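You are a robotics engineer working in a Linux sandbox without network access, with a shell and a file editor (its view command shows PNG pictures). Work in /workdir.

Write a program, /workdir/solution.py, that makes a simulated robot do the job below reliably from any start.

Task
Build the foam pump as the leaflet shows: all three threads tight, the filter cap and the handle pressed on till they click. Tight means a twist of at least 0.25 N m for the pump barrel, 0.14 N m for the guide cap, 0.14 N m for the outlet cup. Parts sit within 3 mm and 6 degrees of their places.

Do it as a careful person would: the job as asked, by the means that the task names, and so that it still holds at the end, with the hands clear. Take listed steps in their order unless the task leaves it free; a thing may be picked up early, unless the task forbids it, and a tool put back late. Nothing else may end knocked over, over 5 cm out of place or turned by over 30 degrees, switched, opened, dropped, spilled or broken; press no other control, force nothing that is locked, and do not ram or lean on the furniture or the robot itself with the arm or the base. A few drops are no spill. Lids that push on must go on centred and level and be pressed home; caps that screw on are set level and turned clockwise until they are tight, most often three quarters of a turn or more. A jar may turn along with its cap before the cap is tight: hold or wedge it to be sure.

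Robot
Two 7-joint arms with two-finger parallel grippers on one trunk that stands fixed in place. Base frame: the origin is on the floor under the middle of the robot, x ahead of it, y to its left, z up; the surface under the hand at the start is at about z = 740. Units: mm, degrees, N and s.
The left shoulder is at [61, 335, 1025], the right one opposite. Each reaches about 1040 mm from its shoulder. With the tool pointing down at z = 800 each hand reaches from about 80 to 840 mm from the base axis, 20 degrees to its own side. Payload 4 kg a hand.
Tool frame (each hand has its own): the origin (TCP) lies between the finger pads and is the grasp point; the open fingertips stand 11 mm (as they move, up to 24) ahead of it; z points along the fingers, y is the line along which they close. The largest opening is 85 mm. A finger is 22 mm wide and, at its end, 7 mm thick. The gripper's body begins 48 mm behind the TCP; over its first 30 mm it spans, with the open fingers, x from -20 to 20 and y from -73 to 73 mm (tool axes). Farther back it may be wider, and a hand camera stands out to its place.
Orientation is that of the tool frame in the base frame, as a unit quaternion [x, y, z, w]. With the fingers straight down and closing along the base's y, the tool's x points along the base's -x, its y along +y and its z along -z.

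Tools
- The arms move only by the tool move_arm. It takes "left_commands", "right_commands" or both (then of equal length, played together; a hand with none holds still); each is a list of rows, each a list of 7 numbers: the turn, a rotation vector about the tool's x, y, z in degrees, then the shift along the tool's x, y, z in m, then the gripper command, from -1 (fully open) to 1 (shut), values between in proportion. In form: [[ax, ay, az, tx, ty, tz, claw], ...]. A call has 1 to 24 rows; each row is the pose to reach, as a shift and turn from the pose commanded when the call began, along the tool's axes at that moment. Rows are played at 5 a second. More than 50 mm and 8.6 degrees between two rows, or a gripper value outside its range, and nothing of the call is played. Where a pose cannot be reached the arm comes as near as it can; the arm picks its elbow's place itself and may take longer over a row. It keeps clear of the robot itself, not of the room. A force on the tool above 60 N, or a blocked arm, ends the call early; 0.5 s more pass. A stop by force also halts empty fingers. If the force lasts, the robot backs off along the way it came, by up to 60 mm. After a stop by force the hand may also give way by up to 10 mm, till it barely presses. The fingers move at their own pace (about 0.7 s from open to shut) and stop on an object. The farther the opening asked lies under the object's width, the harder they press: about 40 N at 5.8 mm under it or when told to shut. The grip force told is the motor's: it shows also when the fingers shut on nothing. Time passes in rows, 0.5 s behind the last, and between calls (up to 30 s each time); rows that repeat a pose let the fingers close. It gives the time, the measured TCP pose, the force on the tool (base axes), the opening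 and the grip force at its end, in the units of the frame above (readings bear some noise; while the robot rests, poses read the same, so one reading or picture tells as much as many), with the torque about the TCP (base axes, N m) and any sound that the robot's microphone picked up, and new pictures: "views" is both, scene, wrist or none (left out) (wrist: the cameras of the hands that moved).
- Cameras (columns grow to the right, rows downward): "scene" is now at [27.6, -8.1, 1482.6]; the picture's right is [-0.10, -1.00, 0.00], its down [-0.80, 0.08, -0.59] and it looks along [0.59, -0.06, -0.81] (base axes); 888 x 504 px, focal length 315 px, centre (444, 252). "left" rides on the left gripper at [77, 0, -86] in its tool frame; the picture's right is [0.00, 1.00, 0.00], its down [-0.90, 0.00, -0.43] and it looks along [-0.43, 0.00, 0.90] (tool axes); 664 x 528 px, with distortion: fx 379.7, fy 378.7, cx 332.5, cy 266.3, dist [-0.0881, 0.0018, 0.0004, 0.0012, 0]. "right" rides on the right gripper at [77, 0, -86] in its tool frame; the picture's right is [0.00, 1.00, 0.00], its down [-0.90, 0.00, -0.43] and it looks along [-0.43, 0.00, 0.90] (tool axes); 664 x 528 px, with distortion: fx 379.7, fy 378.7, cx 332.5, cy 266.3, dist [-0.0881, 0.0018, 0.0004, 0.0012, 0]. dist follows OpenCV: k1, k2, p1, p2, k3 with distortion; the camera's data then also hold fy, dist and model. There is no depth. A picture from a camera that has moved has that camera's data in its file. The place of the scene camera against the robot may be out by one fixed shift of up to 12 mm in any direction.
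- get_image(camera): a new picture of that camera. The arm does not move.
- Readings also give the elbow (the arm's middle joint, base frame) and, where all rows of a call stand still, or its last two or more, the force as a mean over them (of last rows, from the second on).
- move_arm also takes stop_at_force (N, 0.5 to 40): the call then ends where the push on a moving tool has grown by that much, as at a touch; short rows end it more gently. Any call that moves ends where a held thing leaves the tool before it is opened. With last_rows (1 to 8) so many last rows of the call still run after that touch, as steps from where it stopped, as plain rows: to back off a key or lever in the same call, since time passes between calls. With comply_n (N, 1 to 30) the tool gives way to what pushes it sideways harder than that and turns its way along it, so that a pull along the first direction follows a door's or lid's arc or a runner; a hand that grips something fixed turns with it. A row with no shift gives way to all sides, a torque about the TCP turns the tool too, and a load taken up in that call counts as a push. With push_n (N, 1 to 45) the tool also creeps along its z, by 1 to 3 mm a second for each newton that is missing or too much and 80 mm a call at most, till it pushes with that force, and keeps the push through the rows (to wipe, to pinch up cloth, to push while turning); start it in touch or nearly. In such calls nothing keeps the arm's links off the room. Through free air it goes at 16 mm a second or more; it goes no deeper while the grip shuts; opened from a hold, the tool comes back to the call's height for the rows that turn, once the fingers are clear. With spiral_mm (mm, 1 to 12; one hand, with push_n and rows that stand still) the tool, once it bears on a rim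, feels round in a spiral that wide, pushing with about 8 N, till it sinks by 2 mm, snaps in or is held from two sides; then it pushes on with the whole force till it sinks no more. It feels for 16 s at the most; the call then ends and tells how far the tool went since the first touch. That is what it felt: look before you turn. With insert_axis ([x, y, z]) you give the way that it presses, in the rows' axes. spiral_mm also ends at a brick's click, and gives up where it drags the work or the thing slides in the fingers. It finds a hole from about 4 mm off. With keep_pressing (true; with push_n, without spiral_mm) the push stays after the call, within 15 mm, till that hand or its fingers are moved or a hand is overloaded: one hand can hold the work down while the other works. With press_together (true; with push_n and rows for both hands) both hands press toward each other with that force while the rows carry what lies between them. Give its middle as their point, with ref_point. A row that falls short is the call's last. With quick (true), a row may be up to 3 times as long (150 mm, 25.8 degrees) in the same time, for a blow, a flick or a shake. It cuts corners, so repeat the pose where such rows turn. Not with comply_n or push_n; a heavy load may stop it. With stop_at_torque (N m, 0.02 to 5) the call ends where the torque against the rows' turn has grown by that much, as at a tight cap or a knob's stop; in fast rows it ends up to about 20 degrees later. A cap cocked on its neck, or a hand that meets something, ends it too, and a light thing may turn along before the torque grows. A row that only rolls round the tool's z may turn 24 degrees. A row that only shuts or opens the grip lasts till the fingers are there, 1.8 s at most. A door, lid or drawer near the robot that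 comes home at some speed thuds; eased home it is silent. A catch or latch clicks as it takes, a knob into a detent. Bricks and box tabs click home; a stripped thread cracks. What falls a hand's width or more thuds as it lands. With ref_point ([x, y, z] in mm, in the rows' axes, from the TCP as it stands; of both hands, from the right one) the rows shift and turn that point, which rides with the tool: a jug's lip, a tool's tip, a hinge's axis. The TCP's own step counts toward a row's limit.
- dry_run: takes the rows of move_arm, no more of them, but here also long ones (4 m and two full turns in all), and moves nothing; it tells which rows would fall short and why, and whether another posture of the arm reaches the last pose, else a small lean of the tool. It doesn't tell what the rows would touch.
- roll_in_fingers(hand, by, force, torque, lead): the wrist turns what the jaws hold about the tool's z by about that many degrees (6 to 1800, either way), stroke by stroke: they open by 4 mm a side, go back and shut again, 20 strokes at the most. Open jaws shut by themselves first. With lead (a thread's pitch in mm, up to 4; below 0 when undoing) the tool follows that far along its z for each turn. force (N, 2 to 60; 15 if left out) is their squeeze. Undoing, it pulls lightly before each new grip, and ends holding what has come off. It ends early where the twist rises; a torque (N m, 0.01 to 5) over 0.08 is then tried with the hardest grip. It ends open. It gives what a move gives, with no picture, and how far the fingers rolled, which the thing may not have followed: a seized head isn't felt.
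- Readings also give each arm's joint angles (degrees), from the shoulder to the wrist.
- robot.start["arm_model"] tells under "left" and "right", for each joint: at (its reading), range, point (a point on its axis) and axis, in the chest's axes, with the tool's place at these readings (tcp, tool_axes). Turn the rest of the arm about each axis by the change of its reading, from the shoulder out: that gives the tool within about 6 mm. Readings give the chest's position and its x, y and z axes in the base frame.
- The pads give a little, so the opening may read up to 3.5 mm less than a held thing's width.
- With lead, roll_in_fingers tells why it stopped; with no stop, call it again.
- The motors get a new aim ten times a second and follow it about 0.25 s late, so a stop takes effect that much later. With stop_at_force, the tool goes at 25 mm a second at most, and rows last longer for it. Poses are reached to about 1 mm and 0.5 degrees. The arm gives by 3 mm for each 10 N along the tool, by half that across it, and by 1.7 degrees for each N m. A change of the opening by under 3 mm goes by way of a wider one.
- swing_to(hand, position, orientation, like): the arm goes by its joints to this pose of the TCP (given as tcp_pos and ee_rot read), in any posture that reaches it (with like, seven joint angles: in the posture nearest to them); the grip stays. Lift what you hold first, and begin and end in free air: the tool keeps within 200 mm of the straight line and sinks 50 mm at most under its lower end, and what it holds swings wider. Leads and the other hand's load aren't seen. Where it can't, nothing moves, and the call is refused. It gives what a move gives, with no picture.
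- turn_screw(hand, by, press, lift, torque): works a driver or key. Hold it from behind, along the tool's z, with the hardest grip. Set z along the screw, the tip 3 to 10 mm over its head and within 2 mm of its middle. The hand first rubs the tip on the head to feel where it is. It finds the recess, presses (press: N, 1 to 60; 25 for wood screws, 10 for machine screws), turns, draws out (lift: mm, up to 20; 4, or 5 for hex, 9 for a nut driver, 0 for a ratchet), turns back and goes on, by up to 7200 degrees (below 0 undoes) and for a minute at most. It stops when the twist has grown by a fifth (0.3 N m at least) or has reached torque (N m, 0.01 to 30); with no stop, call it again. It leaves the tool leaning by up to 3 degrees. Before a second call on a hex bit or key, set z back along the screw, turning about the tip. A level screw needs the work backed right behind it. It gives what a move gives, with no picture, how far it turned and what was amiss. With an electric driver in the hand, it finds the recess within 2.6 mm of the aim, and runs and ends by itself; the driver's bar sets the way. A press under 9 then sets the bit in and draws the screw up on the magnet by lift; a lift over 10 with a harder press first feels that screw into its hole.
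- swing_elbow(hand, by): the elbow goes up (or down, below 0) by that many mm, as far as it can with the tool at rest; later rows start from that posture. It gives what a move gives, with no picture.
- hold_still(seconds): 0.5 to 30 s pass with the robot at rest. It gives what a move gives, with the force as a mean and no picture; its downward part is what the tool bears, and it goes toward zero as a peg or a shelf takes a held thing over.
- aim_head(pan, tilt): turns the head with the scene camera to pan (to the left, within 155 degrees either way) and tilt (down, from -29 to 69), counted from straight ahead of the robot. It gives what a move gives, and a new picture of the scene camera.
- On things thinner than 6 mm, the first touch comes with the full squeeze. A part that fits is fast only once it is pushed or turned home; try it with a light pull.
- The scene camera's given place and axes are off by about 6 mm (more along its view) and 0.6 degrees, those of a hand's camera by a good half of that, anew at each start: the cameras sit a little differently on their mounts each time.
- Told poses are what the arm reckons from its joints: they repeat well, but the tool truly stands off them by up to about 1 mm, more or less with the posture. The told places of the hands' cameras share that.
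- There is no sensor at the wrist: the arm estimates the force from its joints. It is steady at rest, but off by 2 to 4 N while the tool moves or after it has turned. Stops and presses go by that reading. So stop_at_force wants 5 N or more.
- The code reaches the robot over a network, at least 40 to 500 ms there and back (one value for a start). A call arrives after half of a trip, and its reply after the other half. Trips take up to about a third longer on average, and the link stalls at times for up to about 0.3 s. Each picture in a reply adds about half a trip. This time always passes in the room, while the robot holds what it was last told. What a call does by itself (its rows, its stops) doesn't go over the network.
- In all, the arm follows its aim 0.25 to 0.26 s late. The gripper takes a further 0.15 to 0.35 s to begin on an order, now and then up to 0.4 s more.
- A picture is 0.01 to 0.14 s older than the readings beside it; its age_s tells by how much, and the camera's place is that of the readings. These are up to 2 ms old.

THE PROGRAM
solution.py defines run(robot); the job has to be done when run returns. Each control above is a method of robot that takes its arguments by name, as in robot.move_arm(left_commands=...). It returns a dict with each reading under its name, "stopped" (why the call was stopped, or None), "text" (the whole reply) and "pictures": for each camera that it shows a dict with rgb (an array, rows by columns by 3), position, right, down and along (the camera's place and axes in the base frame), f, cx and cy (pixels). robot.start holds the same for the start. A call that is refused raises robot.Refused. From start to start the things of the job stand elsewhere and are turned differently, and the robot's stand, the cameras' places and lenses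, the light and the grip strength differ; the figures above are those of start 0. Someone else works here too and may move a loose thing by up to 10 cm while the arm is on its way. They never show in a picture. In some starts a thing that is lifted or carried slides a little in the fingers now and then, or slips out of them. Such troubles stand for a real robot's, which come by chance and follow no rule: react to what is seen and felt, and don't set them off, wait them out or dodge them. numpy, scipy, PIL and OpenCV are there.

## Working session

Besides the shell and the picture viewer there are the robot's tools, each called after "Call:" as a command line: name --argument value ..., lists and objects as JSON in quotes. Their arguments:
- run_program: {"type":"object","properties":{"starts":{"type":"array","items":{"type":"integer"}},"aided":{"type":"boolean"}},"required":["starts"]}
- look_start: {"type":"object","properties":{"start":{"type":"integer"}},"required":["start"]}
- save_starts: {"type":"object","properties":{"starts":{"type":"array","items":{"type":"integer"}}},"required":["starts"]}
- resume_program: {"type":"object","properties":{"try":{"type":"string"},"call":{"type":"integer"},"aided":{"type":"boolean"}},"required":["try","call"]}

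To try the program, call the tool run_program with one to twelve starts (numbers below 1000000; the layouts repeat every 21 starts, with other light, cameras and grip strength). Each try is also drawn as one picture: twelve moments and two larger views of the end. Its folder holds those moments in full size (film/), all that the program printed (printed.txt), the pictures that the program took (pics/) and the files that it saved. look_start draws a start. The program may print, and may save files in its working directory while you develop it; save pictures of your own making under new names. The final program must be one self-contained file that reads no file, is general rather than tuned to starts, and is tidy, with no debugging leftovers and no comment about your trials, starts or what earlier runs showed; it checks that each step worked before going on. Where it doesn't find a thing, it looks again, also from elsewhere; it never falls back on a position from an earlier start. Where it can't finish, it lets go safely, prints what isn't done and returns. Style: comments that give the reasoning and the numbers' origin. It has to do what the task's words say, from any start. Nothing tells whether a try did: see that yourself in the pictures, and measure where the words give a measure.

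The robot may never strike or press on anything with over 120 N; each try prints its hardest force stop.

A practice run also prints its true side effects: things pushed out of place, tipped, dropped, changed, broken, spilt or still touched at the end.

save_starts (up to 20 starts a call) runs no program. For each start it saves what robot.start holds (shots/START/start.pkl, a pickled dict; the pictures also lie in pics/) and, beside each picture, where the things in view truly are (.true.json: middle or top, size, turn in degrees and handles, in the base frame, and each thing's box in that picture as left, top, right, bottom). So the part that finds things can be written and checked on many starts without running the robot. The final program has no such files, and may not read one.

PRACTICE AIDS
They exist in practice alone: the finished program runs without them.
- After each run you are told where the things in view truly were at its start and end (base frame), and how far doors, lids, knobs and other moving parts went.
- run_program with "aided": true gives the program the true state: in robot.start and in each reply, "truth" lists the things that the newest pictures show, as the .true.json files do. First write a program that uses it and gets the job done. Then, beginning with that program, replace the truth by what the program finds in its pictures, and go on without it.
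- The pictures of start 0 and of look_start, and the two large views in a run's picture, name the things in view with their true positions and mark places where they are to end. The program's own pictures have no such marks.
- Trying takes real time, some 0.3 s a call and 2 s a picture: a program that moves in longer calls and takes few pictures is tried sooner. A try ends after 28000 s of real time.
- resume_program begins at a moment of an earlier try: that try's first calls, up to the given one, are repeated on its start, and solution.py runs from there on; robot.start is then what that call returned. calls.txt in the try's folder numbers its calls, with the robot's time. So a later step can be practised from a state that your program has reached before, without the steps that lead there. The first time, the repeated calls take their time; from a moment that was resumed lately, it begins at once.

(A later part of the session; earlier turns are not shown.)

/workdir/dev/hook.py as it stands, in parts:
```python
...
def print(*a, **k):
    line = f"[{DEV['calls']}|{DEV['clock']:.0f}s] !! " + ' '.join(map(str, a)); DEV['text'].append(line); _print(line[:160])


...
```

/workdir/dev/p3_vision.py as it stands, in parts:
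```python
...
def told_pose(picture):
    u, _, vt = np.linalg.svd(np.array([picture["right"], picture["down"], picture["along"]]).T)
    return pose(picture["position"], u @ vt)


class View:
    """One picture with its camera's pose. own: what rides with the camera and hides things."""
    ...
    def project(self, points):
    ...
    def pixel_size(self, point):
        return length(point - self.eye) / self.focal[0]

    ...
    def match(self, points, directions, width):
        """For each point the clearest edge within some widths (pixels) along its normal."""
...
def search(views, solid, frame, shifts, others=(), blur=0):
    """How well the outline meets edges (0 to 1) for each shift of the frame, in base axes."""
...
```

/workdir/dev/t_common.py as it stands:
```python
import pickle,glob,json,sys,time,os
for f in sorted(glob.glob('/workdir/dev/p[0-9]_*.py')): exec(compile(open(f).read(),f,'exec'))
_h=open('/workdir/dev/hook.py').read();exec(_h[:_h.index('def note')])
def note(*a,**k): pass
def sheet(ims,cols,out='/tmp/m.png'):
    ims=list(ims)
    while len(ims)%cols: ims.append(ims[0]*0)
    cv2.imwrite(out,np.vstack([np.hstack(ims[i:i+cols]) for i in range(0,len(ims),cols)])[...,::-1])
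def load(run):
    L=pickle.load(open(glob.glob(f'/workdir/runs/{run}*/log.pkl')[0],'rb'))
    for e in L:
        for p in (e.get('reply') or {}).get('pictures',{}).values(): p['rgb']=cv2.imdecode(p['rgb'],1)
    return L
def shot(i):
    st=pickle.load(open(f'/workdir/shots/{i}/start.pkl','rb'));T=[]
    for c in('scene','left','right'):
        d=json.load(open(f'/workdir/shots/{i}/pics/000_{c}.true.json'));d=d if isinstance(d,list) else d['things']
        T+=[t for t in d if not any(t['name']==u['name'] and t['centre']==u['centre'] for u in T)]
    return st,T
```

Call:
run_program --starts '[80,81,82,83,84,85,86,87,88,89,90,91]' --aided true

```text
start 80: the program ran to its end; ended at 885 s after 269 calls; force stops 0; side effects: none; picture: runs/023_start80/film.png
truly, at the start (base frame, mm): marble middle [438.0, 319.0, 748.0], turned 83.0 degrees; valve cage middle [456.0, 250.0, 750.0], turned 123.0 degrees; marble middle [480.0, -64.0, 748.0], turned -126.0 degrees; valve cage middle [788.0, 71.0, 750.0], turned 158.0 degrees; barrel seal middle [548.0, 332.0, 760.0], turned -60.0 degrees; piston middle [737.0, 262.0, 803.0], turned 117.0 degrees; rubber buffer middle [718.0, 6.0, 745.0], turned -129.0 degrees; air filter middle [646.0, -119.0, 753.0], turned 39.0 degrees; pump barrel middle [773.0, 189.0, 792.0], turned -89.0 degrees; guide cap middle [580.0, -176.0, 751.0], turned 91.0 degrees; pump handle middle [343.0, -291.0, 753.0], turned 46.0 degrees; outlet cup middle [455.0, 141.0, 763.0], turned 170.0 degrees; filter cap middle [651.0, -379.0, 755.0], turned 5.0 degrees; parts board middle [574.0, 288.0, 749.0], turned -60.0 degrees; foam pump base middle [605.0, 50.0, 763.0], turned -90.0 degrees
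truly, at the end (base frame, mm): marble middle [570.0, 139.0, 765.0], turned 27.0 degrees; valve cage middle [604.0, -28.0, 789.0], turned 155.0 degrees; barrel seal middle [604.0, 50.0, 769.0], turned -52.0 degrees; piston middle [649.0, 92.0, 820.0], turned 109.0 degrees; rubber buffer middle [718.0, 6.0, 745.0], turned -129.0 degrees; air filter middle [605.0, 128.0, 770.0], turned 40.0 degrees; pump barrel middle [605.0, 50.0, 824.0], turned -92.0 degrees; guide cap middle [580.0, -176.0, 751.0], turned 91.0 degrees; pump handle middle [343.0, -291.0, 753.0], turned 46.0 degrees; outlet cup middle [604.0, -28.0, 797.0], turned 171.0 degrees; filter cap middle [605.0, 128.0, 772.0], turned 32.0 degrees
[268|875s] !! Given up: the piston could not be fitted.
[269|884s] !! Not fitted: piston, guide cap, rubber buffer, pump handle
cpu 160

start 81: the program ran to its end; ended at 1368 s after 420 calls; force stops 0; side effects: none; picture: runs/023_start81/film.png
truly, at the start (base frame, mm): marble middle [639.0, 133.0, 748.0], turned 135.0 degrees; valve cage middle [642.0, 191.0, 750.0], turned -29.0 degrees; marble middle [494.0, 30.0, 748.0], turned 56.0 degrees; valve cage middle [541.0, 369.0, 750.0], turned -76.0 degrees; barrel seal middle [403.0, 218.0, 760.0], turned -58.0 degrees; piston middle [679.0, 346.0, 803.0], turned 20.0 degrees; rubber buffer middle [515.0, -200.0, 745.0], turned -1.0 degrees; air filter middle [341.0, -297.0, 753.0], turned 8.0 degrees; pump barrel middle [714.0, -40.0, 792.0], turned -177.0 degrees; guide cap middle [554.0, -266.0, 751.0], turned -5.0 degrees; pump handle middle [730.0, -195.0, 753.0], turned -20.0 degrees; outlet cup middle [398.0, -374.0, 763.0], turned 52.0 degrees; filter cap middle [739.0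, -537.0, 755.0], turned 68.0 degrees; parts board middle [430.0, 175.0, 749.0], turned -58.0 degrees; foam pump base middle [605.0, -50.0, 763.0], turned -90.0 degrees
truly, at the end (base frame, mm): barrel seal middle [605.0, -50.0, 769.0], turned -58.0 degrees; piston middle [605.0, -50.0, 859.0], turned -135.0 degrees; rubber buffer middle [605.0, -50.0, 893.0], turned -2.0 degrees; pump barrel middle [605.0, -50.0, 824.0], turned 170.0 degrees; guide cap middle [605.0, -50.0, 876.0], turned -6.0 degrees; pump handle middle [605.0, -50.0, 921.0], turned -14.0 degrees; outlet cup middle [605.0, -128.0, 797.0], turned 54.0 degrees; filter cap middle [605.0, 28.0, 773.0], turned 68.0 degrees
[420|1368s] !! The pump is built.
cpu 91

start 82: the program ran to its end; ended at 466 s after 178 calls; force stops 0; side effects: none; picture: runs/023_start82/film.png
truly, at the start (base frame, mm): marble middle [683.0, 270.0, 748.0], turned 27.0 degrees; valve cage middle [697.0, 368.0, 750.0], turned -99.0 degrees; marble middle [487.0, 106.0, 748.0], turned 57.0 degrees; valve cage middle [726.0, 308.0, 750.0], turned -23.0 degrees; barrel seal middle [616.0, 245.0, 760.0], turned -89.0 degrees; piston middle [799.0, -54.0, 803.0], turned -131.0 degrees; rubber buffer middle [592.0, -290.0, 745.0], turned 42.0 degrees; air filter middle [551.0, -68.0, 753.0], turned 114.0 degrees; pump barrel middle [729.0, 165.0, 792.0], turned 85.0 degrees; guide cap middle [799.0, -179.0, 751.0], turned 157.0 degrees; pump handle middle [799.0, -296.0, 753.0], turned 70.0 degrees; outlet cup middle [526.0, -148.0, 763.0], turned -16.0 degrees; parts board middle [617.0, 194.0, 749.0], turned -89.0 degrees; foam pump base middle [655.0, -50.0, 763.0], turned -90.0 degrees
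truly, at the end (base frame, mm): valve cage middle [655.0, -50.0, 788.0], turned -100.0 degrees; valve cage middle [655.0, -128.0, 789.0], turned -51.0 degrees; barrel seal middle [655.0, -49.0, 770.0], turned -89.0 degrees; piston middle [799.0, -54.0, 803.0], turned -131.0 degrees; rubber buffer middle [592.0, -290.0, 745.0], turned 42.0 degrees; air filter middle [655.0, 28.0, 770.0], turned 115.0 degrees; pump barrel middle [729.0, 165.0, 792.0], turned 85.0 degrees; guide cap middle [799.0, -179.0, 751.0], turned 157.0 degrees; pump handle middle [799.0, -296.0, 753.0], turned 70.0 degrees; outlet cup middle [526.0, -148.0, 763.0], turned -16.0 degrees; filter cap middle [464.0, -1.0, 763.0], turned 45.0 degrees
[176|459s] !! Given up: the filter cap could not be fitted.
[178|466s] !! Not fitted: filter cap, outlet cup, pump barrel, piston, guide cap, rubber buffer, pump handle
cpu 60

start 83: the program ran to its end; ended at 580 s after 182 calls; force stops 0; side effects: none; picture: runs/023_start83/film.png
truly, at the start (base frame, mm): marble middle [517.0, 85.0, 748.0], turned 99.0 degrees; valve cage middle [880.0, 282.0, 750.0], turned -104.0 degrees; marble middle [789.0, 341.0, 748.0], turned -147.0 degrees; valve cage middle [548.0, 240.0, 750.0], turned 101.0 degrees; barrel seal middle [683.0, 332.0, 760.0], turned -102.0 degrees; piston middle [833.0, 215.0, 803.0], turned -15.0 degrees; rubber buffer middle [529.0, -84.0, 745.0], turned -11.0 degrees; air filter middle [458.0, -120.0, 753.0], turned -118.0 degrees; pump barrel middle [700.0, 463.0, 792.0], turned -74.0 degrees; guide cap middle [772.0, -70.0, 751.0], turned -165.0 degrees; pump handle middle [588.0, -274.0, 753.0], turned -54.0 degrees; outlet cup middle [461.0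, -436.0, 763.0], turned 45.0 degrees; filter cap middle [734.0, -231.0, 755.0], turned -30.0 degrees; parts board middle [673.0, 282.0, 749.0], turned -102.0 degrees; foam pump base middle [655.0, 50.0, 763.0], turned -90.0 degrees
truly, at the end (base frame, mm): marble middle [655.0, 50.0, 784.0], turned 115.0 degrees; valve cage middle [655.0, -28.0, 789.0], turned -104.0 degrees; marble middle [655.0, -28.0, 785.0], turned 88.0 degrees; valve cage middle [656.0, 50.0, 788.0], turned 102.0 degrees; barrel seal middle [655.0, 49.0, 770.0], turned -113.0 degrees; piston middle [833.0, 215.0, 803.0], turned -15.0 degrees; rubber buffer middle [529.0, -84.0, 745.0], turned -11.0 degrees; air filter middle [656.0, 127.0, 770.0], turned -117.0 degrees; pump barrel middle [700.0, 463.0, 792.0], turned -74.0 degrees; guide cap middle [772.0, -70.0, 751.0], turned -165.0 degrees; pump handle middle [588.0, -274.0, 753.0], turned -54.0 degrees; outlet cup middle [461.0, -436.0, 763.0], turned 45.0 degrees; filter cap middle [707.0, 42.0, 772.0], turned -8.0 degrees
[181|559s] !! Given up: the filter cap could not be fitted.
[182|580s] !! Not fitted: filter cap, outlet cup, pump barrel, piston, guide cap, rubber buffer, pump handle
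cpu 198

start 84: the program ran to its end; ended at 474 s after 211 calls; force stops 0; side effects: none; picture: runs/023_start84/film.png
truly, at the start (base frame, mm): marble middle [767.0, 69.0, 748.0], turned 15.0 degrees; valve cage middle [381.0, 59.0, 750.0], turned -19.0 degrees; marble middle [622.0, 176.0, 748.0], turned 131.0 degrees; valve cage middle [688.0, 437.0, 750.0], turned 89.0 degrees; barrel seal middle [530.0, 314.0, 760.0], turned -79.0 degrees; piston middle [717.0, 302.0, 803.0], turned -171.0 degrees; rubber buffer middle [759.0, -189.0, 745.0], turned 134.0 degrees; air filter middle [670.0, -203.0, 753.0], turned -135.0 degrees; pump barrel middle [801.0, 389.0, 792.0], turned -133.0 degrees; guide cap middle [663.0, -435.0, 751.0], turned 148.0 degrees; pump handle middle [817.0, -278.0, 753.0], turned -179.0 degrees; outlet cup middle [726.0, -62.0, 763.0], turned 117.0 degrees; filter cap middle [591.0, -258.0, 755.0], turned 94.0 degrees; foam pump base middle [605.0, 0.0, 763.0], turned -90.0 degrees; parts board middle [540.0, 264.0, 749.0], turned -79.0 degrees
truly, at the end (base frame, mm): marble middle [605.0, -78.0, 785.0], turned 13.0 degrees; valve cage middle [606.0, 0.0, 788.0], turned -17.0 degrees; marble middle [605.0, 0.0, 784.0], turned 129.0 degrees; valve cage middle [605.0, -78.0, 789.0], turned 78.0 degrees; barrel seal middle [606.0, 1.0, 780.0], turned -80.0 degrees; piston middle [717.0, 302.0, 803.0], turned -171.0 degrees; rubber buffer middle [759.0, -189.0, 745.0], turned 134.0 degrees; air filter middle [605.0, 77.0, 770.0], turned -133.0 degrees; pump barrel middle [801.0, 389.0, 792.0], turned -133.0 degrees; guide cap middle [663.0, -435.0, 751.0], turned 148.0 degrees; pump handle middle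 [817.0, -278.0, 753.0], turned -179.0 degrees; outlet cup middle [726.0, -62.0, 763.0], turned 117.0 degrees; filter cap middle [591.0, -258.0, 755.0], turned 94.0 degrees
[210|467s] !! Given up: the barrel seal could not be fitted.
[211|474s] !! Not fitted: barrel seal, filter cap, outlet cup, pump barrel, piston, guide cap, rubber buffer, pump handle
cpu 77

start 85: the program ran to its end; ended at 301 s after 133 calls; force stops 0; side effects: none; picture: runs/023_start85/film.png
truly, at the start (base frame, mm): marble middle [732.0, 160.0, 748.0], turned -14.0 degrees; valve cage middle [678.0, 336.0, 750.0], turned -87.0 degrees; marble middle [467.0, 120.0, 748.0], turned -123.0 degrees; valve cage middle [389.0, 203.0, 750.0], turned 147.0 degrees; barrel seal middle [530.0, 295.0, 760.0], turned -81.0 degrees; piston middle [827.0, 263.0, 803.0], turned -45.0 degrees; rubber buffer middle [368.0, -346.0, 745.0], turned 59.0 degrees; air filter middle [608.0, -328.0, 753.0], turned -177.0 degrees; pump barrel middle [649.0, 194.0, 792.0], turned 98.0 degrees; guide cap middle [571.0, -211.0, 751.0], turned 125.0 degrees; pump handle middle [762.0, -369.0, 753.0], turned -14.0 degrees; outlet cup middle [678.0, -233.0, 763.0], turned 120.0 degrees; filter cap middle [751.0, -61.0, 755.0], turned -56.0 degrees; parts board middle [538.0, 244.0, 749.0], turned -81.0 degrees; foam pump base middle [605.0, 0.0, 763.0], turned -90.0 degrees
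truly, at the end (base frame, mm): valve cage middle [605.0, -79.0, 789.0], turned -87.0 degrees; marble middle [605.0, 0.0, 784.0], turned -122.0 degrees; valve cage middle [605.0, 0.0, 788.0], turned 147.0 degrees; barrel seal middle [601.0, 129.0, 753.0], turned -80.0 degrees; piston middle [827.0, 263.0, 803.0], turned -45.0 degrees; rubber buffer middle [368.0, -346.0, 745.0], turned 59.0 degrees; air filter middle [605.0, 78.0, 770.0], turned -176.0 degrees; pump barrel middle [649.0, 194.0, 792.0], turned 98.0 degrees; guide cap middle [571.0, -211.0, 751.0], turned 125.0 degrees; pump handle middle [762.0, -369.0, 753.0], turned -14.0 degrees; outlet cup middle [678.0, -233.0, 763.0], turned 120.0 degrees; filter cap middle [751.0, -61.0, 755.0], turned -56.0 degrees
[132|294s] !! Given up: the barrel seal could not be fitted.
[133|301s] !! Not fitted: barrel seal, filter cap, outlet cup, pump barrel, piston, guide cap, rubber buffer, pump handle
cpu 72

start 86: the program ran to its end; ended at 411 s after 159 calls; force stops 0; side effects: none; picture: runs/023_start86/film.png
truly, at the start (base frame, mm): marble middle [799.0, 130.0, 748.0], turned -165.0 degrees; valve cage middle [727.0, -41.0, 750.0], turned -118.0 degrees; marble middle [739.0, 26.0, 748.0], turned 131.0 degrees; valve cage middle [737.0, 305.0, 750.0], turned -37.0 degrees; barrel seal middle [444.0, 218.0, 760.0], turned -93.0 degrees; piston middle [722.0, 95.0, 803.0], turned -97.0 degrees; rubber buffer middle [573.0, -388.0, 745.0], turned -21.0 degrees; air filter middle [778.0, -181.0, 753.0], turned 31.0 degrees; pump barrel middle [729.0, 200.0, 792.0], turned -26.0 degrees; guide cap middle [435.0, -72.0, 751.0], turned 176.0 degrees; pump handle middle [435.0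, -511.0, 753.0], turned 22.0 degrees; outlet cup middle [526.0, -284.0, 763.0], turned -178.0 degrees; filter cap middle [668.0, -314.0, 755.0], turned -40.0 degrees; parts board middle [441.0, 167.0, 749.0], turned -93.0 degrees; foam pump base middle [605.0, -100.0, 763.0], turned -90.0 degrees
truly, at the end (base frame, mm): marble middle [605.0, -100.0, 784.0], turned 99.0 degrees; valve cage middle [605.0, -178.0, 789.0], turned -118.0 degrees; valve cage middle [605.0, -100.0, 788.0], turned -38.0 degrees; barrel seal middle [589.0, 23.0, 755.0], turned -116.0 degrees; piston middle [722.0, 95.0, 803.0], turned -97.0 degrees; rubber buffer middle [573.0, -388.0, 745.0], turned -21.0 degrees; air filter middle [677.0, -63.0, 755.0], turned 90.0 degrees; pump barrel middle [729.0, 200.0, 792.0], turned -26.0 degrees; guide cap middle [435.0, -72.0, 751.0], turned 176.0 degrees; pump handle middle [435.0, -511.0, 753.0], turned 22.0 degrees; outlet cup middle [526.0, -284.0, 763.0], turned -178.0 degrees; filter cap middle [668.0, -314.0, 755.0], turned -40.0 degrees
[158|404s] !! Given up: the barrel seal could not be fitted.
[159|411s] !! Not fitted: barrel seal, filter cap, outlet cup, pump barrel, piston, guide cap, rubber buffer, pump handle
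cpu 81

start 87: the program ran to its end; ended at 1493 s after 538 calls; force stops 0; side effects: none; picture: runs/023_start87/film.png
truly, at the start (base frame, mm): marble middle [461.0, 66.0, 748.0], turned -80.0 degrees; valve cage middle [435.0, 134.0, 750.0], turned 118.0 degrees; marble middle [663.0, 129.0, 748.0], turned -20.0 degrees; valve cage middle [436.0, 275.0, 750.0], turned 116.0 degrees; barrel seal middle [559.0, 230.0, 760.0], turned -89.0 degrees; piston middle [724.0, 290.0, 803.0], turned -127.0 degrees; rubber buffer middle [590.0, -349.0, 745.0], turned -25.0 degrees; air filter middle [622.0, -244.0, 753.0], turned 13.0 degrees; pump barrel middle [884.0, 210.0, 792.0], turned -101.0 degrees; guide cap middle [705.0, -274.0, 751.0], turned -70.0 degrees; pump handle middle [473.0, -318.0, 753.0], turned 105.0 degrees; outlet cup middle [504.0, -193.0, 763.0], turned -41.0 degrees; filter cap middle [735.0, -146.0, 755.0], turned 97.0 degrees; parts board middle [560.0, 179.0, 749.0], turned -89.0 degrees; foam pump base middle [605.0, -50.0, 763.0], turned -90.0 degrees
truly, at the end (base frame, mm): marble middle [605.0, -128.0, 785.0], turned -29.0 degrees; valve cage middle [605.0, -128.0, 789.0], turned 119.0 degrees; barrel seal middle [605.0, -51.0, 769.0], turned -89.0 degrees; piston middle [605.0, -50.0, 859.0], turned -171.0 degrees; rubber buffer middle [605.0, -50.0, 893.0], turned -23.0 degrees; air filter middle [740.0, -129.0, 753.0], turned 4.0 degrees; pump barrel middle [605.0, -50.0, 824.0], turned -112.0 degrees; guide cap middle [605.0, -50.0, 876.0], turned 135.0 degrees; pump handle middle [605.0, -50.0, 921.0], turned -91.0 degrees; outlet cup middle [605.0, -128.0, 797.0], turned -38.0 degrees;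 filter cap middle [605.0, 28.0, 773.0], turned 97.0 degrees
[538|1492s] !! The pump is built.
cpu 140

start 88: the program ran to its end; ended at 1105 s after 300 calls; force stops 0; side effects: none; picture: runs/023_start88/film.png
truly, at the start (base frame, mm): marble middle [507.0, -45.0, 748.0], turned -128.0 degrees; valve cage middle [509.0, -102.0, 750.0], turned -121.0 degrees; marble middle [525.0, 352.0, 748.0], turned 164.0 degrees; valve cage middle [743.0, -100.0, 750.0], turned 52.0 degrees; barrel seal middle [483.0, 265.0, 760.0], turned -62.0 degrees; piston middle [742.0, 320.0, 803.0], turned -2.0 degrees; rubber buffer middle [605.0, -428.0, 745.0], turned -6.0 degrees; air filter middle [491.0, -229.0, 753.0], turned -144.0 degrees; pump barrel middle [638.0, 208.0, 792.0], turned 22.0 degrees; guide cap middle [335.0, -365.0, 751.0], turned 151.0 degrees; pump handle middle [409.0, -135.0, 753.0], turned 170.0 degrees; outlet cup middle [568.0, -319.0, 763.0], turned -176.0 degrees; filter cap middle [678.0, -250.0, 755.0], turned 81.0 degrees; foam pump base middle [605.0, -50.0, 763.0], turned -90.0 degrees; parts board middle [507.0, 220.0, 749.0], turned -62.0 degrees
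truly, at the end (base frame, mm): marble middle [606.0, -128.0, 785.0], turned -74.0 degrees; valve cage middle [606.0, -128.0, 789.0], turned 51.0 degrees; barrel seal middle [605.0, -51.0, 769.0], turned -61.0 degrees; piston middle [605.0, -50.0, 859.0], turned -2.0 degrees; rubber buffer middle [644.0, -90.0, 763.0], turned 94.0 degrees; air filter middle [604.0, 28.0, 770.0], turned -143.0 degrees; pump barrel middle [605.0, -50.0, 824.0], turned 11.0 degrees; guide cap middle [605.0, -50.0, 876.0], turned 156.0 degrees; pump handle middle [409.0, -135.0, 753.0], turned 170.0 degrees; outlet cup middle [606.0, -128.0, 797.0], turned -174.0 degrees; filter cap middle [604.0, 28.0, 772.0], turned 81.0 degrees
[299|1089s] !! Given up: the rubber buffer could not be fitted.
[300|1105s] !! Not fitted: rubber buffer, pump handle
cpu 189

start 89: the program ran to its end; ended at 1055 s after 313 calls; force stops 0; side effects: fp knob is still touched; picture: runs/023_start89/film.png
truly, at the start (base frame, mm): marble middle [734.0, 221.0, 748.0], turned 3.0 degrees; valve cage middle [733.0, 71.0, 750.0], turned 124.0 degrees; marble middle [475.0, 436.0, 748.0], turned 98.0 degrees; valve cage middle [736.0, 329.0, 750.0], turned -36.0 degrees; barrel seal middle [570.0, 380.0, 760.0], turned -97.0 degrees; piston middle [367.0, 153.0, 803.0], turned 48.0 degrees; rubber buffer middle [677.0, -308.0, 745.0], turned 32.0 degrees; air filter middle [752.0, -168.0, 753.0], turned 74.0 degrees; pump barrel middle [647.0, 540.0, 792.0], turned -1.0 degrees; guide cap middle [455.0, 47.0, 751.0], turned 123.0 degrees; pump handle middle [551.0, -174.0, 753.0], turned 124.0 degrees; outlet cup middle [676.0, -175.0, 763.0], turned -39.0 degrees; filter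 cap middle [696.0, -94.0, 755.0], turned -119.0 degrees; parts board middle [563.0, 329.0, 749.0], turned -97.0 degrees; foam pump base middle [605.0, 100.0, 763.0], turned -90.0 degrees
truly, at the end (base frame, mm): valve cage middle [606.0, 23.0, 789.0], turned 124.0 degrees; barrel seal middle [605.0, 100.0, 769.0], turned -97.0 degrees; piston middle [605.0, 100.0, 859.0], turned 45.0 degrees; rubber buffer middle [605.0, 100.0, 893.0], turned 38.0 degrees; air filter middle [605.0, 178.0, 770.0], turned 103.0 degrees; pump barrel middle [605.0, 100.0, 824.0], turned -14.0 degrees; guide cap middle [605.0, 100.0, 876.0], turned 127.0 degrees; outlet cup middle [606.0, 22.0, 797.0], turned -37.0 degrees; filter cap middle [605.0, 178.0, 772.0], turned -89.0 degrees; parts board middle [563.0, 329.0, 749.0], turned -97.0 degrees
[312|1046s] !! Given up: the pump handle could not be fitted.
[313|1055s] !! Not fitted: pump handle
cpu 119

start 90: the program ran to its end; ended at 1357 s after 436 calls; force stops 0; side effects: none; picture: runs/023_start90/film.png
truly, at the start (base frame, mm): marble middle [458.0, 159.0, 748.0], turned 13.0 degrees; valve cage middle [708.0, 245.0, 750.0], turned -136.0 degrees; marble middle [466.0, -77.0, 748.0], turned 175.0 degrees; valve cage middle [414.0, 13.0, 750.0], turned 37.0 degrees; barrel seal middle [565.0, 249.0, 760.0], turned -85.0 degrees; piston middle [546.0, 391.0, 803.0], turned -120.0 degrees; rubber buffer middle [611.0, -237.0, 745.0], turned 13.0 degrees; air filter middle [408.0, -167.0, 753.0], turned -117.0 degrees; pump barrel middle [715.0, 69.0, 792.0], turned -60.0 degrees; guide cap middle [487.0, 3.0, 751.0], turned 122.0 degrees; pump handle middle [705.0, -172.0, 753.0],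 turned 7.0 degrees; outlet cup middle [589.0, -476.0, 763.0], turned -101.0 degrees; filter cap middle [726.0, -48.0, 755.0], turned 77.0 degrees; parts board middle [570.0, 198.0, 749.0], turned -85.0 degrees; foam pump base middle [605.0, -50.0, 763.0], turned -90.0 degrees
truly, at the end (base frame, mm): valve cage middle [604.0, -129.0, 789.0], turned -134.0 degrees; marble middle [605.0, -128.0, 785.0], turned 114.0 degrees; barrel seal middle [604.0, -50.0, 769.0], turned -86.0 degrees; piston middle [605.0, -50.0, 859.0], turned -162.0 degrees; rubber buffer middle [605.0, -50.0, 893.0], turned 14.0 degrees; air filter middle [606.0, 27.0, 770.0], turned -117.0 degrees; pump barrel middle [605.0, -50.0, 824.0], turned -59.0 degrees; guide cap middle [605.0, -50.0, 876.0], turned 122.0 degrees; pump handle middle [605.0, -50.0, 921.0], turned 7.0 degrees; outlet cup middle [605.0, -128.0, 797.0], turned -100.0 degrees; filter cap middle [606.0, 28.0, 772.0], turned 74.0 degrees
[436|1357s] !! The pump is built.
cpu 105

start 91: the program ran to its end; ended at 1631 s after 754 calls; force stops 0; side effects: none; picture: runs/023_start91/film.png
truly, at the start (base frame, mm): marble middle [534.0, 131.0, 748.0], turned 7.0 degrees; valve cage middle [669.0, 142.0, 750.0], turned -106.0 degrees; marble middle [661.0, 363.0, 748.0], turned 118.0 degrees; valve cage middle [476.0, -23.0, 750.0], turned -152.0 degrees; barrel seal middle [443.0, 257.0, 760.0], turned -65.0 degrees; piston middle [751.0, 57.0, 803.0], turned 73.0 degrees; rubber buffer middle [505.0, -395.0, 745.0], turned 99.0 degrees; air filter middle [886.0, -335.0, 753.0], turned 27.0 degrees; pump barrel middle [599.0, 260.0, 792.0], turned 31.0 degrees; guide cap middle [766.0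, -269.0, 751.0], turned -161.0 degrees; pump handle middle [493.0, -314.0, 753.0], turned 125.0 degrees; outlet cup middle [583.0, -519.0, 763.0], turned -28.0 degrees; filter cap middle [659.0, -335.0, 755.0], turned 154.0 degrees; parts board middle [465.0, 210.0, 749.0], turned -65.0 degrees; foam pump base middle [655.0, -50.0, 763.0], turned -90.0 degrees
truly, at the end (base frame, mm): valve cage middle [656.0, -50.0, 788.0], turned -156.0 degrees; barrel seal middle [637.0, -45.0, 781.0], turned -64.0 degrees; piston middle [751.0, 57.0, 803.0], turned 73.0 degrees; rubber buffer middle [505.0, -395.0, 745.0], turned 99.0 degrees; pump barrel middle [671.0, 210.0, 792.0], turned -101.0 degrees; guide cap middle [766.0, -269.0, 751.0], turned -161.0 degrees; pump handle middle [493.0, -314.0, 753.0], turned 125.0 degrees; outlet cup middle [655.0, -128.0, 797.0], turned -36.0 degrees; filter cap middle [656.0, 28.0, 773.0], turned 155.0 degrees
[747|1615s] !! Given up: the pump barrel could not be fitted.
[754|1631s] !! Not fitted: pump barrel, piston, guide cap, rubber buffer, pump handle
cpu 156
```

```bash
cd /workdir/runs; cat > /workdir/dev/n1.py <<'E'
# drops and what followed, condensed
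import sys,glob,re
for f in sorted(sum([glob.glob(f'/workdir/runs/{a}*/notes.txt') for a in sys.argv[1:]],[])):
    print('==',f.split('/')[3]);prev=None;n=0
    for l in open(f):
        if 'DROP' in l or ('!!' in l and 'slipped out' not in l) or 'Traceback' in l:
            k=re.sub(r'^\[[^\]]*\] (!! )?','',l.strip())
            k=k if 'DROP' in l else k.split(': ',1)[-1]
            if k==prev: n+=1;continue
            print(f' x{n+1}' if n else '',end='');print('\n' if 'DROP' in l else ' |',re.match(r'\[(\d+)',l).group(1) if l[0]=='[' else '',k[:48],end='');prev=k;n=0
    print()
E
python3 ../dev/n1.py 023
```

```text
== 023_start80

 23 DROP marble at [616.9, 82.6, 823.8]
 232 DROP piston at [639.8, 71.4, 1004.9] | 234 it does not sit in its seat | 236 no hand can get at it where it seems to be x10 | 268 the piston could not be fitted. | 269 piston, guide cap, rubber buffer, pump handle
== 023_start81

 23 DROP marble at [630.4, -17.6, 824.6] | 25 it does not sit in its seat
 68 DROP valve cage at [550.6, 328.1, 807.3]
 163 DROP filter cap at [718.1, -430.5, 805.4]
 255 DROP piston at [637.7, -30.2, 1003.9] | 257 it does not sit in its seat | 260 no hand can get at it where it seems to be | 420 The pump is built.
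== 023_start82

 133 DROP filter cap at [702.9, -88.8, 821.8] | 165 it is not where it was | 169 the right arm did not get there: out of reach x8 | 176 the filter cap could not be fitted. | 178 filter cap, outlet cup, pump barrel, piston, gui
== 023_start83
 | 63 it does not go in
 154 DROP filter cap at [684.2, 95.8, 826.9] | 156 it does not sit in its seat | 162 no hand can get at it where it seems to be x10 | 181 the filter cap could not be fitted. | 182 filter cap, outlet cup, pump barrel, piston, gui
== 023_start84

 22 DROP marble at [623.1, 134.7, 805.6] | 76 the fingers did not close on it
 85 DROP valve cage at [617.2, 202.4, 806.5]
 131 DROP barrel seal at [647.2, 24.1, 826.4] | 135 no hand can get at it where it seems to be | 151 it does not go in x4 | 184 it stands 14 mm too high | 194 the fingers did not close on it | 196 no hand can get at it where it seems to be x8 | 210 the barrel seal could not be fitted. | 211 barrel seal, filter cap, outlet cup, pump barrel
== 023_start85

 110 DROP barrel seal at [630.0, 63.1, 822.8] | 112 no hand can get at it where it seems to be x11 | 132 the barrel seal could not be fitted. | 133 barrel seal, filter cap, outlet cup, pump barrel
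== 023_start86

 35 DROP marble at [629.1, -99.2, 827.2] | 37 it does not sit in its seat
 111 DROP air filter at [632.0, -37.3, 824.1]
 123 DROP barrel seal at [626.8, -50.9, 824.2] | 126 no hand can get at it where it seems to be | 140 the fingers did not close on it | 142 no hand can get at it where it seems to be x9 | 158 the barrel seal could not be fitted. | 159 barrel seal, filter cap, outlet cup, pump barrel
== 023_start87

 23 DROP marble at [644.1, 36.1, 811.2]
 51 DROP marble at [486.5, 34.1, 801.9]
 115 DROP air filter at [633.7, -32.9, 847.4]
 252 DROP piston at [643.2, -12.8, 1003.1] | 254 it does not sit in its seat
 309 DROP guide cap at [646.6, -74.7, 957.6] | 311 it does not sit in its seat
 382 DROP rubber buffer at [613.9, -190.6, 887.9]
 408 DROP pump handle at [643.0, -71.7, 964.0] | 410 it does not sit in its seat | 412 no hand can get at it where it seems to be x6 | 453 it does not go in x6 | 480 it is put down for a new grip | 538 The pump is built.
== 023_start88

 91 DROP air filter at [546.2, -137.3, 810.8]
 277 DROP rubber buffer at [635.4, -67.3, 960.8] | 279 it does not sit in its seat | 281 no hand can get at it where it seems to be x10 | 299 the rubber buffer could not be fitted. | 300 rubber buffer, pump handle
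== 023_start89

 259 DROP rubber buffer at [655.3, -116.8, 869.8]
 290 DROP pump handle at [621.3, 53.3, 961.7] | 292 it does not sit in its seat | 294 no hand can get at it where it seems to be x10 | 312 the pump handle could not be fitted. | 313 pump handle
== 023_start90

 63 DROP valve cage at [593.5, -25.9, 892.5] | 65 it does not sit in its seat
 176 DROP filter cap at [640.1, 7.1, 832.9] | 178 it does not sit in its seat | 181 no hand can get at it where it seems to be x2
 255 DROP pump barrel at [646.1, -27.3, 903.1] | 257 it does not sit in its seat | 400 it does not go in x2 | 436 The pump is built.
== 023_start91

 41 DROP marble at [672.0, 20.9, 814.3] | 81 it is not where it was
 148 DROP barrel seal at [679.8, -16.3, 828.3] | 153 no hand can get at it where it seems to be | 162 the fingers did not close on it x4 | 196 no hand can get at it where it seems to be
 255 DROP outlet cup at [633.4, -337.5, 809.7] | 299 it does not go in x6 | 324 it is put down for a new grip | 341 it does not go in x6 | 370 it is put down for a new grip | 387 it does not go in x6 | 412 it is put down for a new grip | 433 it does not go in x6 | 460 it is put down for a new grip | 480 it does not go in x6 | 507 it is put down for a new grip | 524 it does not go in x6 | 549 it is put down for a new grip | 577 it does not go in x6 | 602 it is put down for a new grip | 621 it does not go in x6 | 647 it is put down for a new grip | 664 it does not go in x6 | 692 it is put down for a new grip | 711 it does not go in x6 | 747 it is put down for a new grip | 747 the pump barrel could not be fitted. | 754 pump barrel, piston, guide cap, rubber buffer, p
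```

```bash
cd /workdir/dev; cat > v2.py <<'E'
# crops of wrist pictures round a part's true place: v2.py run:call:name ...
from t_common import *
ims=[]
for a in sys.argv[1:]:
    run,call,name=a.split(':');L=load(run);call=int(call)
    e=[e for e in L if e['call']<=call and (e.get('reply') or {}).get('pictures',{}).keys()&{'left','right'}][-1];r=e['reply'];h=[k for k in r['pictures'] if k!='scene'][0];p=r['pictures'][h]
    v=View(p,told_pose(p));t=[t for t in r['truth'] if name in t['name']]
    if not t: ims.append(cv2.resize(p['rgb'],(320,320)));continue
    t=t[0];c=v.project(np.array([t['centre']],float))[0];s=320/(2*max(90/v.pixel_size(np.array(t['centre'])),60))
    M=np.array([[s,0,160-s*c[0]],[0,s,160-s*c[1]]]);im=np.ascontiguousarray(cv2.warpAffine((255*(p['rgb']/255)**.7).astype(np.uint8),M,(320,320),flags=cv2.INTER_CUBIC)[::-1,::-1])
    cv2.putText(im,f"{run[-2:]}:{e['call']} z{t['centre'][2]:.0f} t{t['tilt']}",(3,16),0,.55,(255,255,0),2);ims.append(im)
sheet(ims,4)
E
python3 v2.py 023_start80:25:marble 023_start80:240:piston 023_start83:165:"filter cap" 023_start84:135:seal 023_start84:184:seal 023_start85:114:seal 023_start86:114:"air filter" 023_start86:128:seal 023_start87:118:"air filter" 023_start88:283:buffer 023_start89:296:handle 023_start91:155:seal
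```

```text
(no output)
```

View /tmp/m.png

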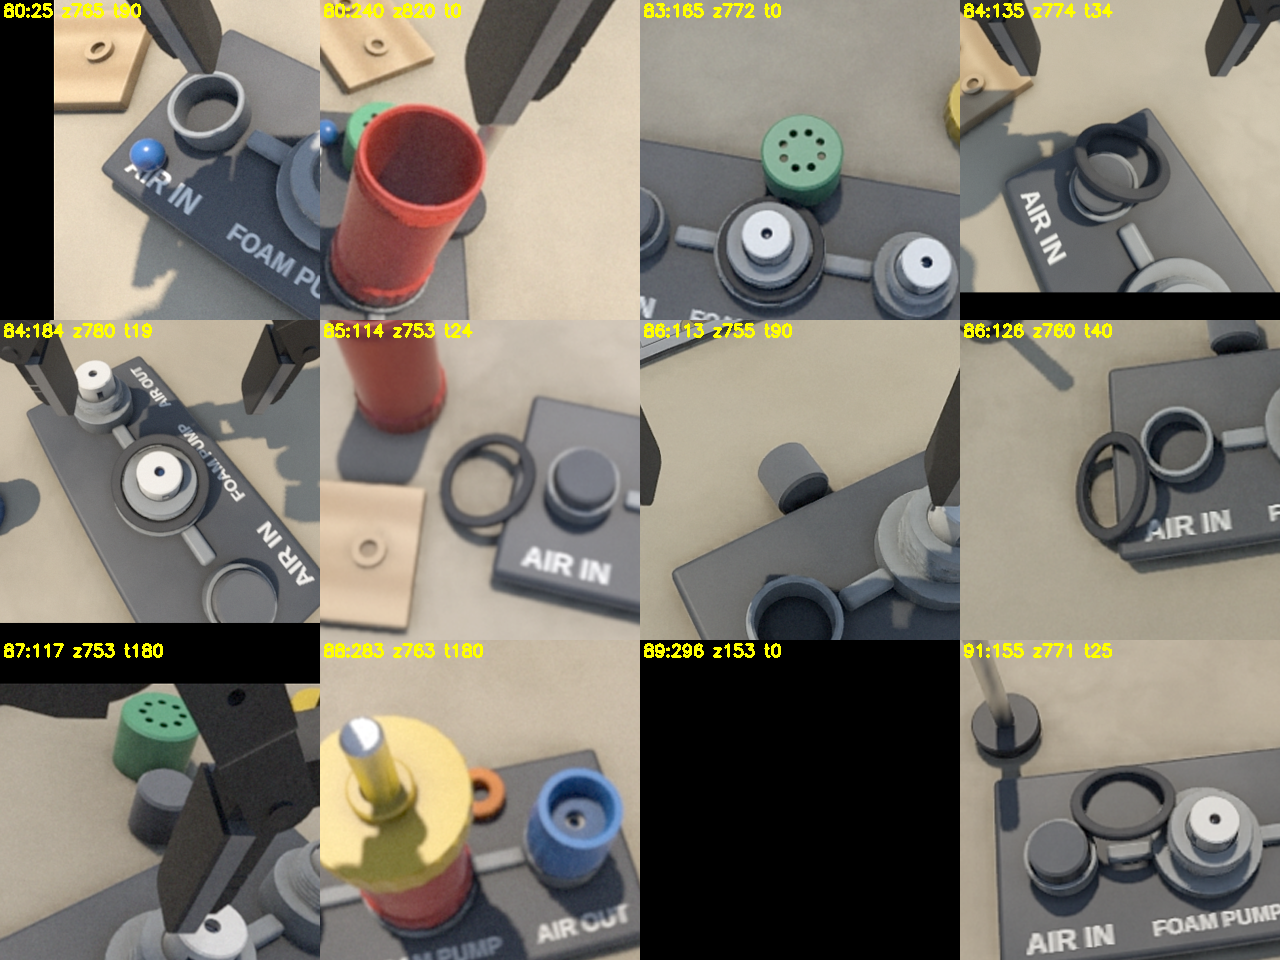

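```bash
cd /workdir/runs; w(){ awk -F'[][|]' -v a=$2 -v b=$3 '$2>=a && $2<=b' 023_start$1/notes.txt | grep -v "\] step\|\] base\|\] tall" | cut -c1-135 | sed 's/|[0-9]*s\]/]/'; echo; }; w 80 23 26; w 80 232 238; w 82 133 171 | tail -9; w 83 154 165; w 84 131 196;  w 86 111 114; w 88 277 283; w 91 148 250 | grep -v "hold\|insert"| head -40
```

```text
[23] DROP marble at [616.9, 82.6, 823.8]
[23] !! marble: it slipped out of the fingers
[25] seated marble 0.39 [-0.3 -0.1  2.9]y-0 fit=0.43 ERR [ 35.1 -88.7  21.1] z754 t90 y28

[232] heard thud
[232] DROP piston at [639.8, 71.4, 1004.9]
[232] !! piston: it slipped out of the fingers
[234] seated piston 0.25 [ 0.5 -0.5 79.7]y0 fit=0.29 ERR [-46.4 -42.6 118.4] z757 t0 y109
[234] seated piston 0.12 [-5.5  2.3  0.5]/9@-37 fit=0.62 ERR [-49.5 -44.4  38.5] z757 t0 y109
[234] !! piston: it does not sit in its seat
[236] sight piston 0.50 [549.6  47.4 761.9]/98@-6 ERR [-37.9 -51.6 -66.4] z757 t0 y109
[236] !! piston: no hand can get at it where it seems to be
[238] sight piston 0.50 [541.   53.6 761.9]/98@84 ERR [-101.    23.1  -66.4] z757 t0 y109

[154] grip filter cap 44.50 36.00 [-0.6 -0.6  0.6]
[157] hold filter cap [ 0.2  0.  -0.3]y0 [-4.1  0.2 13.9]/18@180 0.36 fit=0.30 ERR [-3.8  3.3  7.3] z737 t89 y46
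[165] measure filter cap 0.35 [460.3   4.2 739.5]/2@-150 fit=0.30 ERR [-4.1  5.  -8.5] z732 t90 y45
[165] !! filter cap: it is not where it was
[167] sight filter cap 0.59 [453.4   7.  762.6]/90@-36 ERR [ 1.6 -0.9 -0.4] z732 t90 y45
[169] !! filter cap: the right arm did not get there: out of reach
[170] !! filter cap: the right arm did not get there: out of reach
[171] !! filter cap: the right arm did not get there: out of reach

[154] DROP filter cap at [684.2, 95.8, 826.9]
[154] !! filter cap: it slipped out of the fingers
[156] seated filter cap -0.01 [0.1 0.1 3.7]y0 fit=0.34 ERR [-52.1  85.6   4.1] z757 t0 y-8
[156] seated filter cap 0.03 [-7.3  3.5  7. ]/22@-41 fit=0.33 ERR [-52.3  88.8   6.3] z757 t0 y-8
[156] !! filter cap: it does not sit in its seat
[159] sight filter cap 0.73 [716.5  38.9 739.9]y0 ERR [  9.5  -3.1 -17.1] z757 t0 y-8
[162] measure filter cap 0.41 [706.5  42.3 737.9]/3@6 fit=0.47 ERR [  0.4   0.4 -19.1] z757 t0 y-8
[162] !! filter cap: no hand can get at it where it seems to be
[165] sight filter cap 0.79 [713.7  42.9 739.9]y0 ERR [  6.7   0.9 -17.1] z757 t0 y-8
[165] !! filter cap: no hand can get at it where it seems to be

[131] DROP barrel seal at [647.2, 24.1, 826.4]
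[131] !! barrel seal: it slipped out of the fingers
[133] sight barrel seal 0.60 [622.7  87.  756.7]y0 ERR [  0.7   2.  -14.9] z753 t34 y-76
[135] measure barrel seal 0.56 [616.2  89.5 756.5]/3@179 fit=0.36 ERR [ -5.9   4.5 -15.2] z753 t34 y-76
[135] !! barrel seal: no hand can get at it where it seems to be
[137] sight barrel seal 0.63 [627.9  84.6 756.7]y0 ERR [  5.9  -0.4 -14.9] z753 t34 y-76
[140] measure barrel seal 0.63 [618.9  85.3 756.8]/5@-101 fit=0.54 ERR [ -3.2   0.1 -14.9] z753 t34 y-76
[140] plan barrel seal left [180.   0.   0.] 180 None 0
[145] grip barrel seal 54.40 21.40 [-0.8 -1.4  5.7]
[148] hold barrel seal [-0.4 -0.1 -0.2]y-0 [  1.8  -0.1 -12.9]/14@-180 0.35 fit=0.19 ERR [-1.4  0.3 -4.6] z805 t39 y-77
[150] insert barrel seal 10.47 [-0.4 -0.9 21.6] [ 0.5 -0.5 -0.6] None ERR [-0.4 -0.1 -4.8] z781 t19 y-81
[151] !! barrel seal: it does not go in
[153] hold barrel seal [-0.7  0.   0.5]y-0 [-2.1 -0.3  4.1]/2@0 0.41 fit=0.31 ERR [-1.7  0.  -8.8] z804 t19 y-81
[155] insert barrel seal 5.75 [-0.   1.1 14.6] [-0.7 -0.3 -0.3] None ERR [-2.1  0.1 -8.8] z777 t19 y-81
[156] !! barrel seal: it does not go in
[158] hold barrel seal [-0.   0.   0.2]y-0 [-0.3  0.   0.7]/1@180 0.40 fit=0.40 ERR [-1.6  0.5 -9.1] z808 t20 y-81
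[160] insert barrel seal 5.76 [ 0.5  0.5 15.3] [0.8 0.1 0.9] None ERR [-1.4  0.5 -9.3] z778 t19 y-81
[161] !! barrel seal: it does not go in
[163] hold barrel seal [-0.1 -0.1  0.2]y-0 [-0.5 -0.1  0.9]/1@-180 0.38 fit=0.37 ERR [-2.1  1.1 -9.5] z808 t19 y-81
[166] insert barrel seal 5.22 [ 1.   0.7 14. ] [0.  0.5 0.1] None ERR [-1.2 -0.2 -9.3] z777 t19 y-81
[167] !! barrel seal: it does not go in
[169] hold barrel seal [-0.  0.  0.]y0 [ 3.4 -0.1 -9.6]/20@-180 0.35 fit=0.40 ERR [-2.   1.1 -9.6] z808 t19 y-81
[171] insert barrel seal 5.38 [-0.4  0.4  5.6] [-0.1  4.4  0.6] None ERR [-1.2  0.3 -9.8] z767 t21 y-80
[175] seated barrel seal 0.67 [ 0.  -0.1  3.3]y0 fit=0.54 ERR [-1.  -0.3 -8.1] z765 t18 y-81
[181] tamp barrel seal [ 0.6  0.5 14.3] [-0.3  0.6  1.2] ERR [-1.  -1.3 -8.1] z764 t19 y-80
[184] seated barrel seal 0.70 [ 0.2  0.1 12.4]y0 fit=0.63 ERR [-1.2 -1.6  1. ] z764 t19 y-80
[184] seated barrel seal 0.67 [ 0.4  0.2 11.2]/9@134 fit=0.69 ERR [-0.8 -1.5 -0.3] z764 t19 y-80
[184] !! barrel seal: it stands 14 mm too high
[186] measure barrel seal 0.53 [604.   -0.7 778.4]/4@173 fit=0.47 ERR [-2.2 -1.7  0.8] z764 t19 y-80
[186] plan barrel seal right [-30.   0.   0.] -30 None 0
[192] grip barrel seal 48.30 1.20 [-1.   0.8  2.8]
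[194] !! barrel seal: the fingers did not close on it
[196] sight barrel seal 0.51 [573.9 -37.8 756.7]y0 ERR [-32.1 -38.8 -20.9] z764 t20 y-80
[196] !! barrel seal: no hand can get at it where it seems to be

[111] DROP air filter at [632.0, -37.3, 824.1]
[111] !! air filter: it slipped out of the fingers
[113] seated air filter 0.49 [-0.5 -0.5  2.7]y0 fit=0.44 ERR [-73.   42.4  18.3] z735 t90 y90
[113] seated air filter 0.56 [4.7 3.  0.2]/21@-138 fit=0.56 ERR [-72.6  40.6  14.9] z735 t90 y90

[277] DROP rubber buffer at [635.4, -67.3, 960.8]
[277] !! rubber buffer: it slipped out of the fingers
[279] seated rubber buffer 0.20 [-0.4  0.6  1. ]y0 fit=0.43 ERR [-37.9  39.6 130.7] z757 t180 y94
[279] seated rubber buffer 0.18 [-0.6  0.2  2.6]/6@-126 fit=0.41 ERR [-38.7  40.1 132.3] z757 t180 y94
[279] !! rubber buffer: it does not sit in its seat
[281] sight rubber buffer 0.82 [645.5 -90.9 757.1]y0 ERR [ 1.5 -0.9 -0.5] z757 t180 y94
[281] !! rubber buffer: no hand can get at it where it seems to be
[283] sight rubber buffer 0.82 [645.5 -90.5 757.1]y0 ERR [ 1.5 -0.5 -0.5] z757 t180 y94
[283] !! rubber buffer: no hand can get at it where it seems to be

[148] DROP barrel seal at [679.8, -16.3, 828.3]
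[148] !! barrel seal: it slipped out of the fingers
[151] sight barrel seal 0.78 [678.7 -10.6 756.9]y0 ERR [ -2.3  -2.6 -11.8] z753 t25 y-70
[153] measure barrel seal 0.70 [680.9 -10.3 755.9]/6@35 fit=0.51 ERR [  0.1  -2.1 -12.8] z753 t25 y-70
[153] !! barrel seal: no hand can get at it where it seems to be
[155] sight barrel seal 0.79 [679.9 -10.6 756.9]y0 ERR [ -1.1  -2.6 -11.8] z753 t25 y-70
[157] measure barrel seal 0.65 [680.1  -8.  757.2]/2@-96 fit=0.49 ERR [ -0.9  -0.1 -11.5] z753 t25 y-70
[157] plan barrel seal right [-105.    0.    0.] -105 None 0
[160] grip barrel seal 49.10 4.50 [-9.3  0.1  1.1]
[162] !! barrel seal: the fingers did not close on it
[164] sight barrel seal 0.72 [666.3  -2.6 756.9]y0 ERR [ -9.7   1.4 -16.8] z750 t39 y-77
[166] measure barrel seal 0.49 [667.2  -3.2 757. ]/2@-125 fit=0.31 ERR [ -8.8   0.8 -16.7] z750 t39 y-77
[166] plan barrel seal right [-75.   0.   0.] -75 None 0
[170] grip barrel seal 49.10 3.80 [5.1 2.4 1.9]
[172] !! barrel seal: the fingers did not close on it
[174] sight barrel seal 0.66 [663.9  -3.  756.9]y0 ERR [-10.1   2.  -18.8] z750 t43 y-73
[176] measure barrel seal 0.47 [664.5  -5.1 757.1]/2@84 fit=0.33 ERR [ -9.5  -0.  -18.6] z750 t43 y-73
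[176] plan barrel seal right [-75.   0.   0.] -75 None 0
[180] grip barrel seal 48.90 0.90 [ 1.9 -1.7  3. ]
[182] !! barrel seal: the fingers did not close on it
[184] sight barrel seal 0.66 [653.5  -6.6 756.9]y0 ERR [-19.5   0.4 -19.8] z751 t48 y-72
[186] measure barrel seal 0.42 [657.1  -6.2 758.1]/4@-45 fit=0.28 ERR [-15.8   0.7 -18.5] z751 t48 y-72
[186] plan barrel seal right [-105.    0.    0.] -105 None 0
[190] grip barrel seal 48.90 2.50 [ 2.5 -0.5  4.5]
[192] !! barrel seal: the fingers did not close on it
[194] sight barrel seal 0.77 [673.9   0.2 756.9]y0 ERR [  6.9   1.2 -18.8] z764 t20 y-84
[196] measure barrel seal 0.57 [672.3  -5.7 756.5]/2@-9 fit=0.48 ERR [  5.3  -4.7 -19.2] z764 t20 y-84
[196] !! barrel seal: no hand can get at it where it seems to be
[198] sight barrel seal 0.76 [672.7   0.2 756.9]y0 ERR [  5.7   1.2 -18.8] z764 t20 y-84
[200] measure barrel seal 0.57 [672.1  -5.4 757.4]/2@-36 fit=0.51 ERR [  5.2  -4.5 -18.2] z764 t20 y-84
[200] plan barrel seal right [-75.   0.   0.] -75 None 0
[207] grip barrel seal 55.90 30.50 [-0.9  0.7  1.5]
[216] seated barrel seal 0.56 [-0.4 -0.  -0. ]y0 fit=0.43 ERR [ 16.   -8.1 -12.3] z752 t56 y-52
[219] tamp barrel seal [-0.3  0.4 -4. ] [-0.3 -1.5  0.2] ERR [ 20.   -0.1 -12.3] z747 t55 y-56
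[222] seated barrel seal 0.47 [-0.1  0.1  0.6]y0 fit=0.38 ERR [ 20.3  -0.6 -11.6] z747 t55 y-56
[222] seated barrel seal 0.47 [-2.8 -0.9  1.3]/10@47 fit=0.57 ERR [ 19.6   1.8 -11. ] z747 t55 y-56
[224] measure filter cap 0.73 [ 658.6 -335.   739.9]y0 fit=0.92 ERR [-0.4 -0.  -0.1] z740 t0 y154
[224] plan filter cap right [-30.   0.   0.] -30 None 0
[227] grip filter cap 44.80 38.10 [-0.6 -0.4  0.8]
[233] heard snap
```

```bash
cd /workdir/runs; grep -h "\] head" 023*/notes.txt | cut -c1-90; python3 - <<'E'
import glob,re,numpy as np,collections
G=collections.defaultdict(list)
for f in glob.glob('/workdir/runs/023*/notes.txt'):
    for l in open(f):
        m=re.search(r'tall (.*?) \[(.*?)\] \[(.*?)\](?: ERR \[(.*?)\])?',l)
        if m: G[m[1]].append([*map(float,m[2].split()),*map(float,m[3].split()),np.hypot(*list(map(float,(m[4] or '0 0').split()))[:2])])
for k,a in G.items():
    a=np.array(a);ok=a[:,4]<15;print(k,len(a),'confirmed',np.mean(a[ok,:2].max(1)>=.5).round(2),'by scene',np.mean(a[ok,1]>=.5).round(2),'shift',np.percentile(a[ok&(a[:,1]>.5),3],[50,90]),'moved:',a[~ok][:,[0,1,4]].round(1).tolist()[:8])
E
```

```text
[15|35s] head [-17.6  -7.5   7.3]y0 fit=0.74
[15|43s] head [ 8.3  2.8 -2.5]y0 fit=0.65
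[15|41s] head [ -9.9 -18.    0.7]/1@89 fit=0.67
[15|40s] head [-5.7 -3.5  6. ]y0 fit=0.75
[15|39s] head [ 6.7 -7.5  3.7]y-0 fit=0.58
[15|36s] head [ 2.2  3.1 -5.4]y-0 fit=0.72
[26|73s] head [11.2  0.3  4.8]y0 fit=0.78
[15|37s] head [14.2 -0.2 -7.4]y-0 fit=0.75
[15|54s] head [-8.1  4.4  6.6]y0 fit=0.70
[21|51s] head [  2.3 -23.1   2.8]/1@136 fit=0.70
[15|41s] head [-8.2 20.4  1.5]/1@-80 fit=0.67
[15|38s] head [-21.    4.6   7. ]/1@5 fit=0.65
outlet cup 103 confirmed 0.97 by scene 0.95 shift [3.2 7.2] moved: [[0.0, 0.7, 18.4], [0.0, 0.7, 18.4], [0.0, 0.7, 18.4], [0.0, 0.7, 18.4], [0.4, 0.7, 18.4], [0.0, 0.7, 18.4]]
pump barrel 111 confirmed 0.92 by scene 0.89 shift [2.2 4.1] moved: []
piston 133 confirmed 0.92 by scene 0.92 shift [1.4  9.05] moved: []
```

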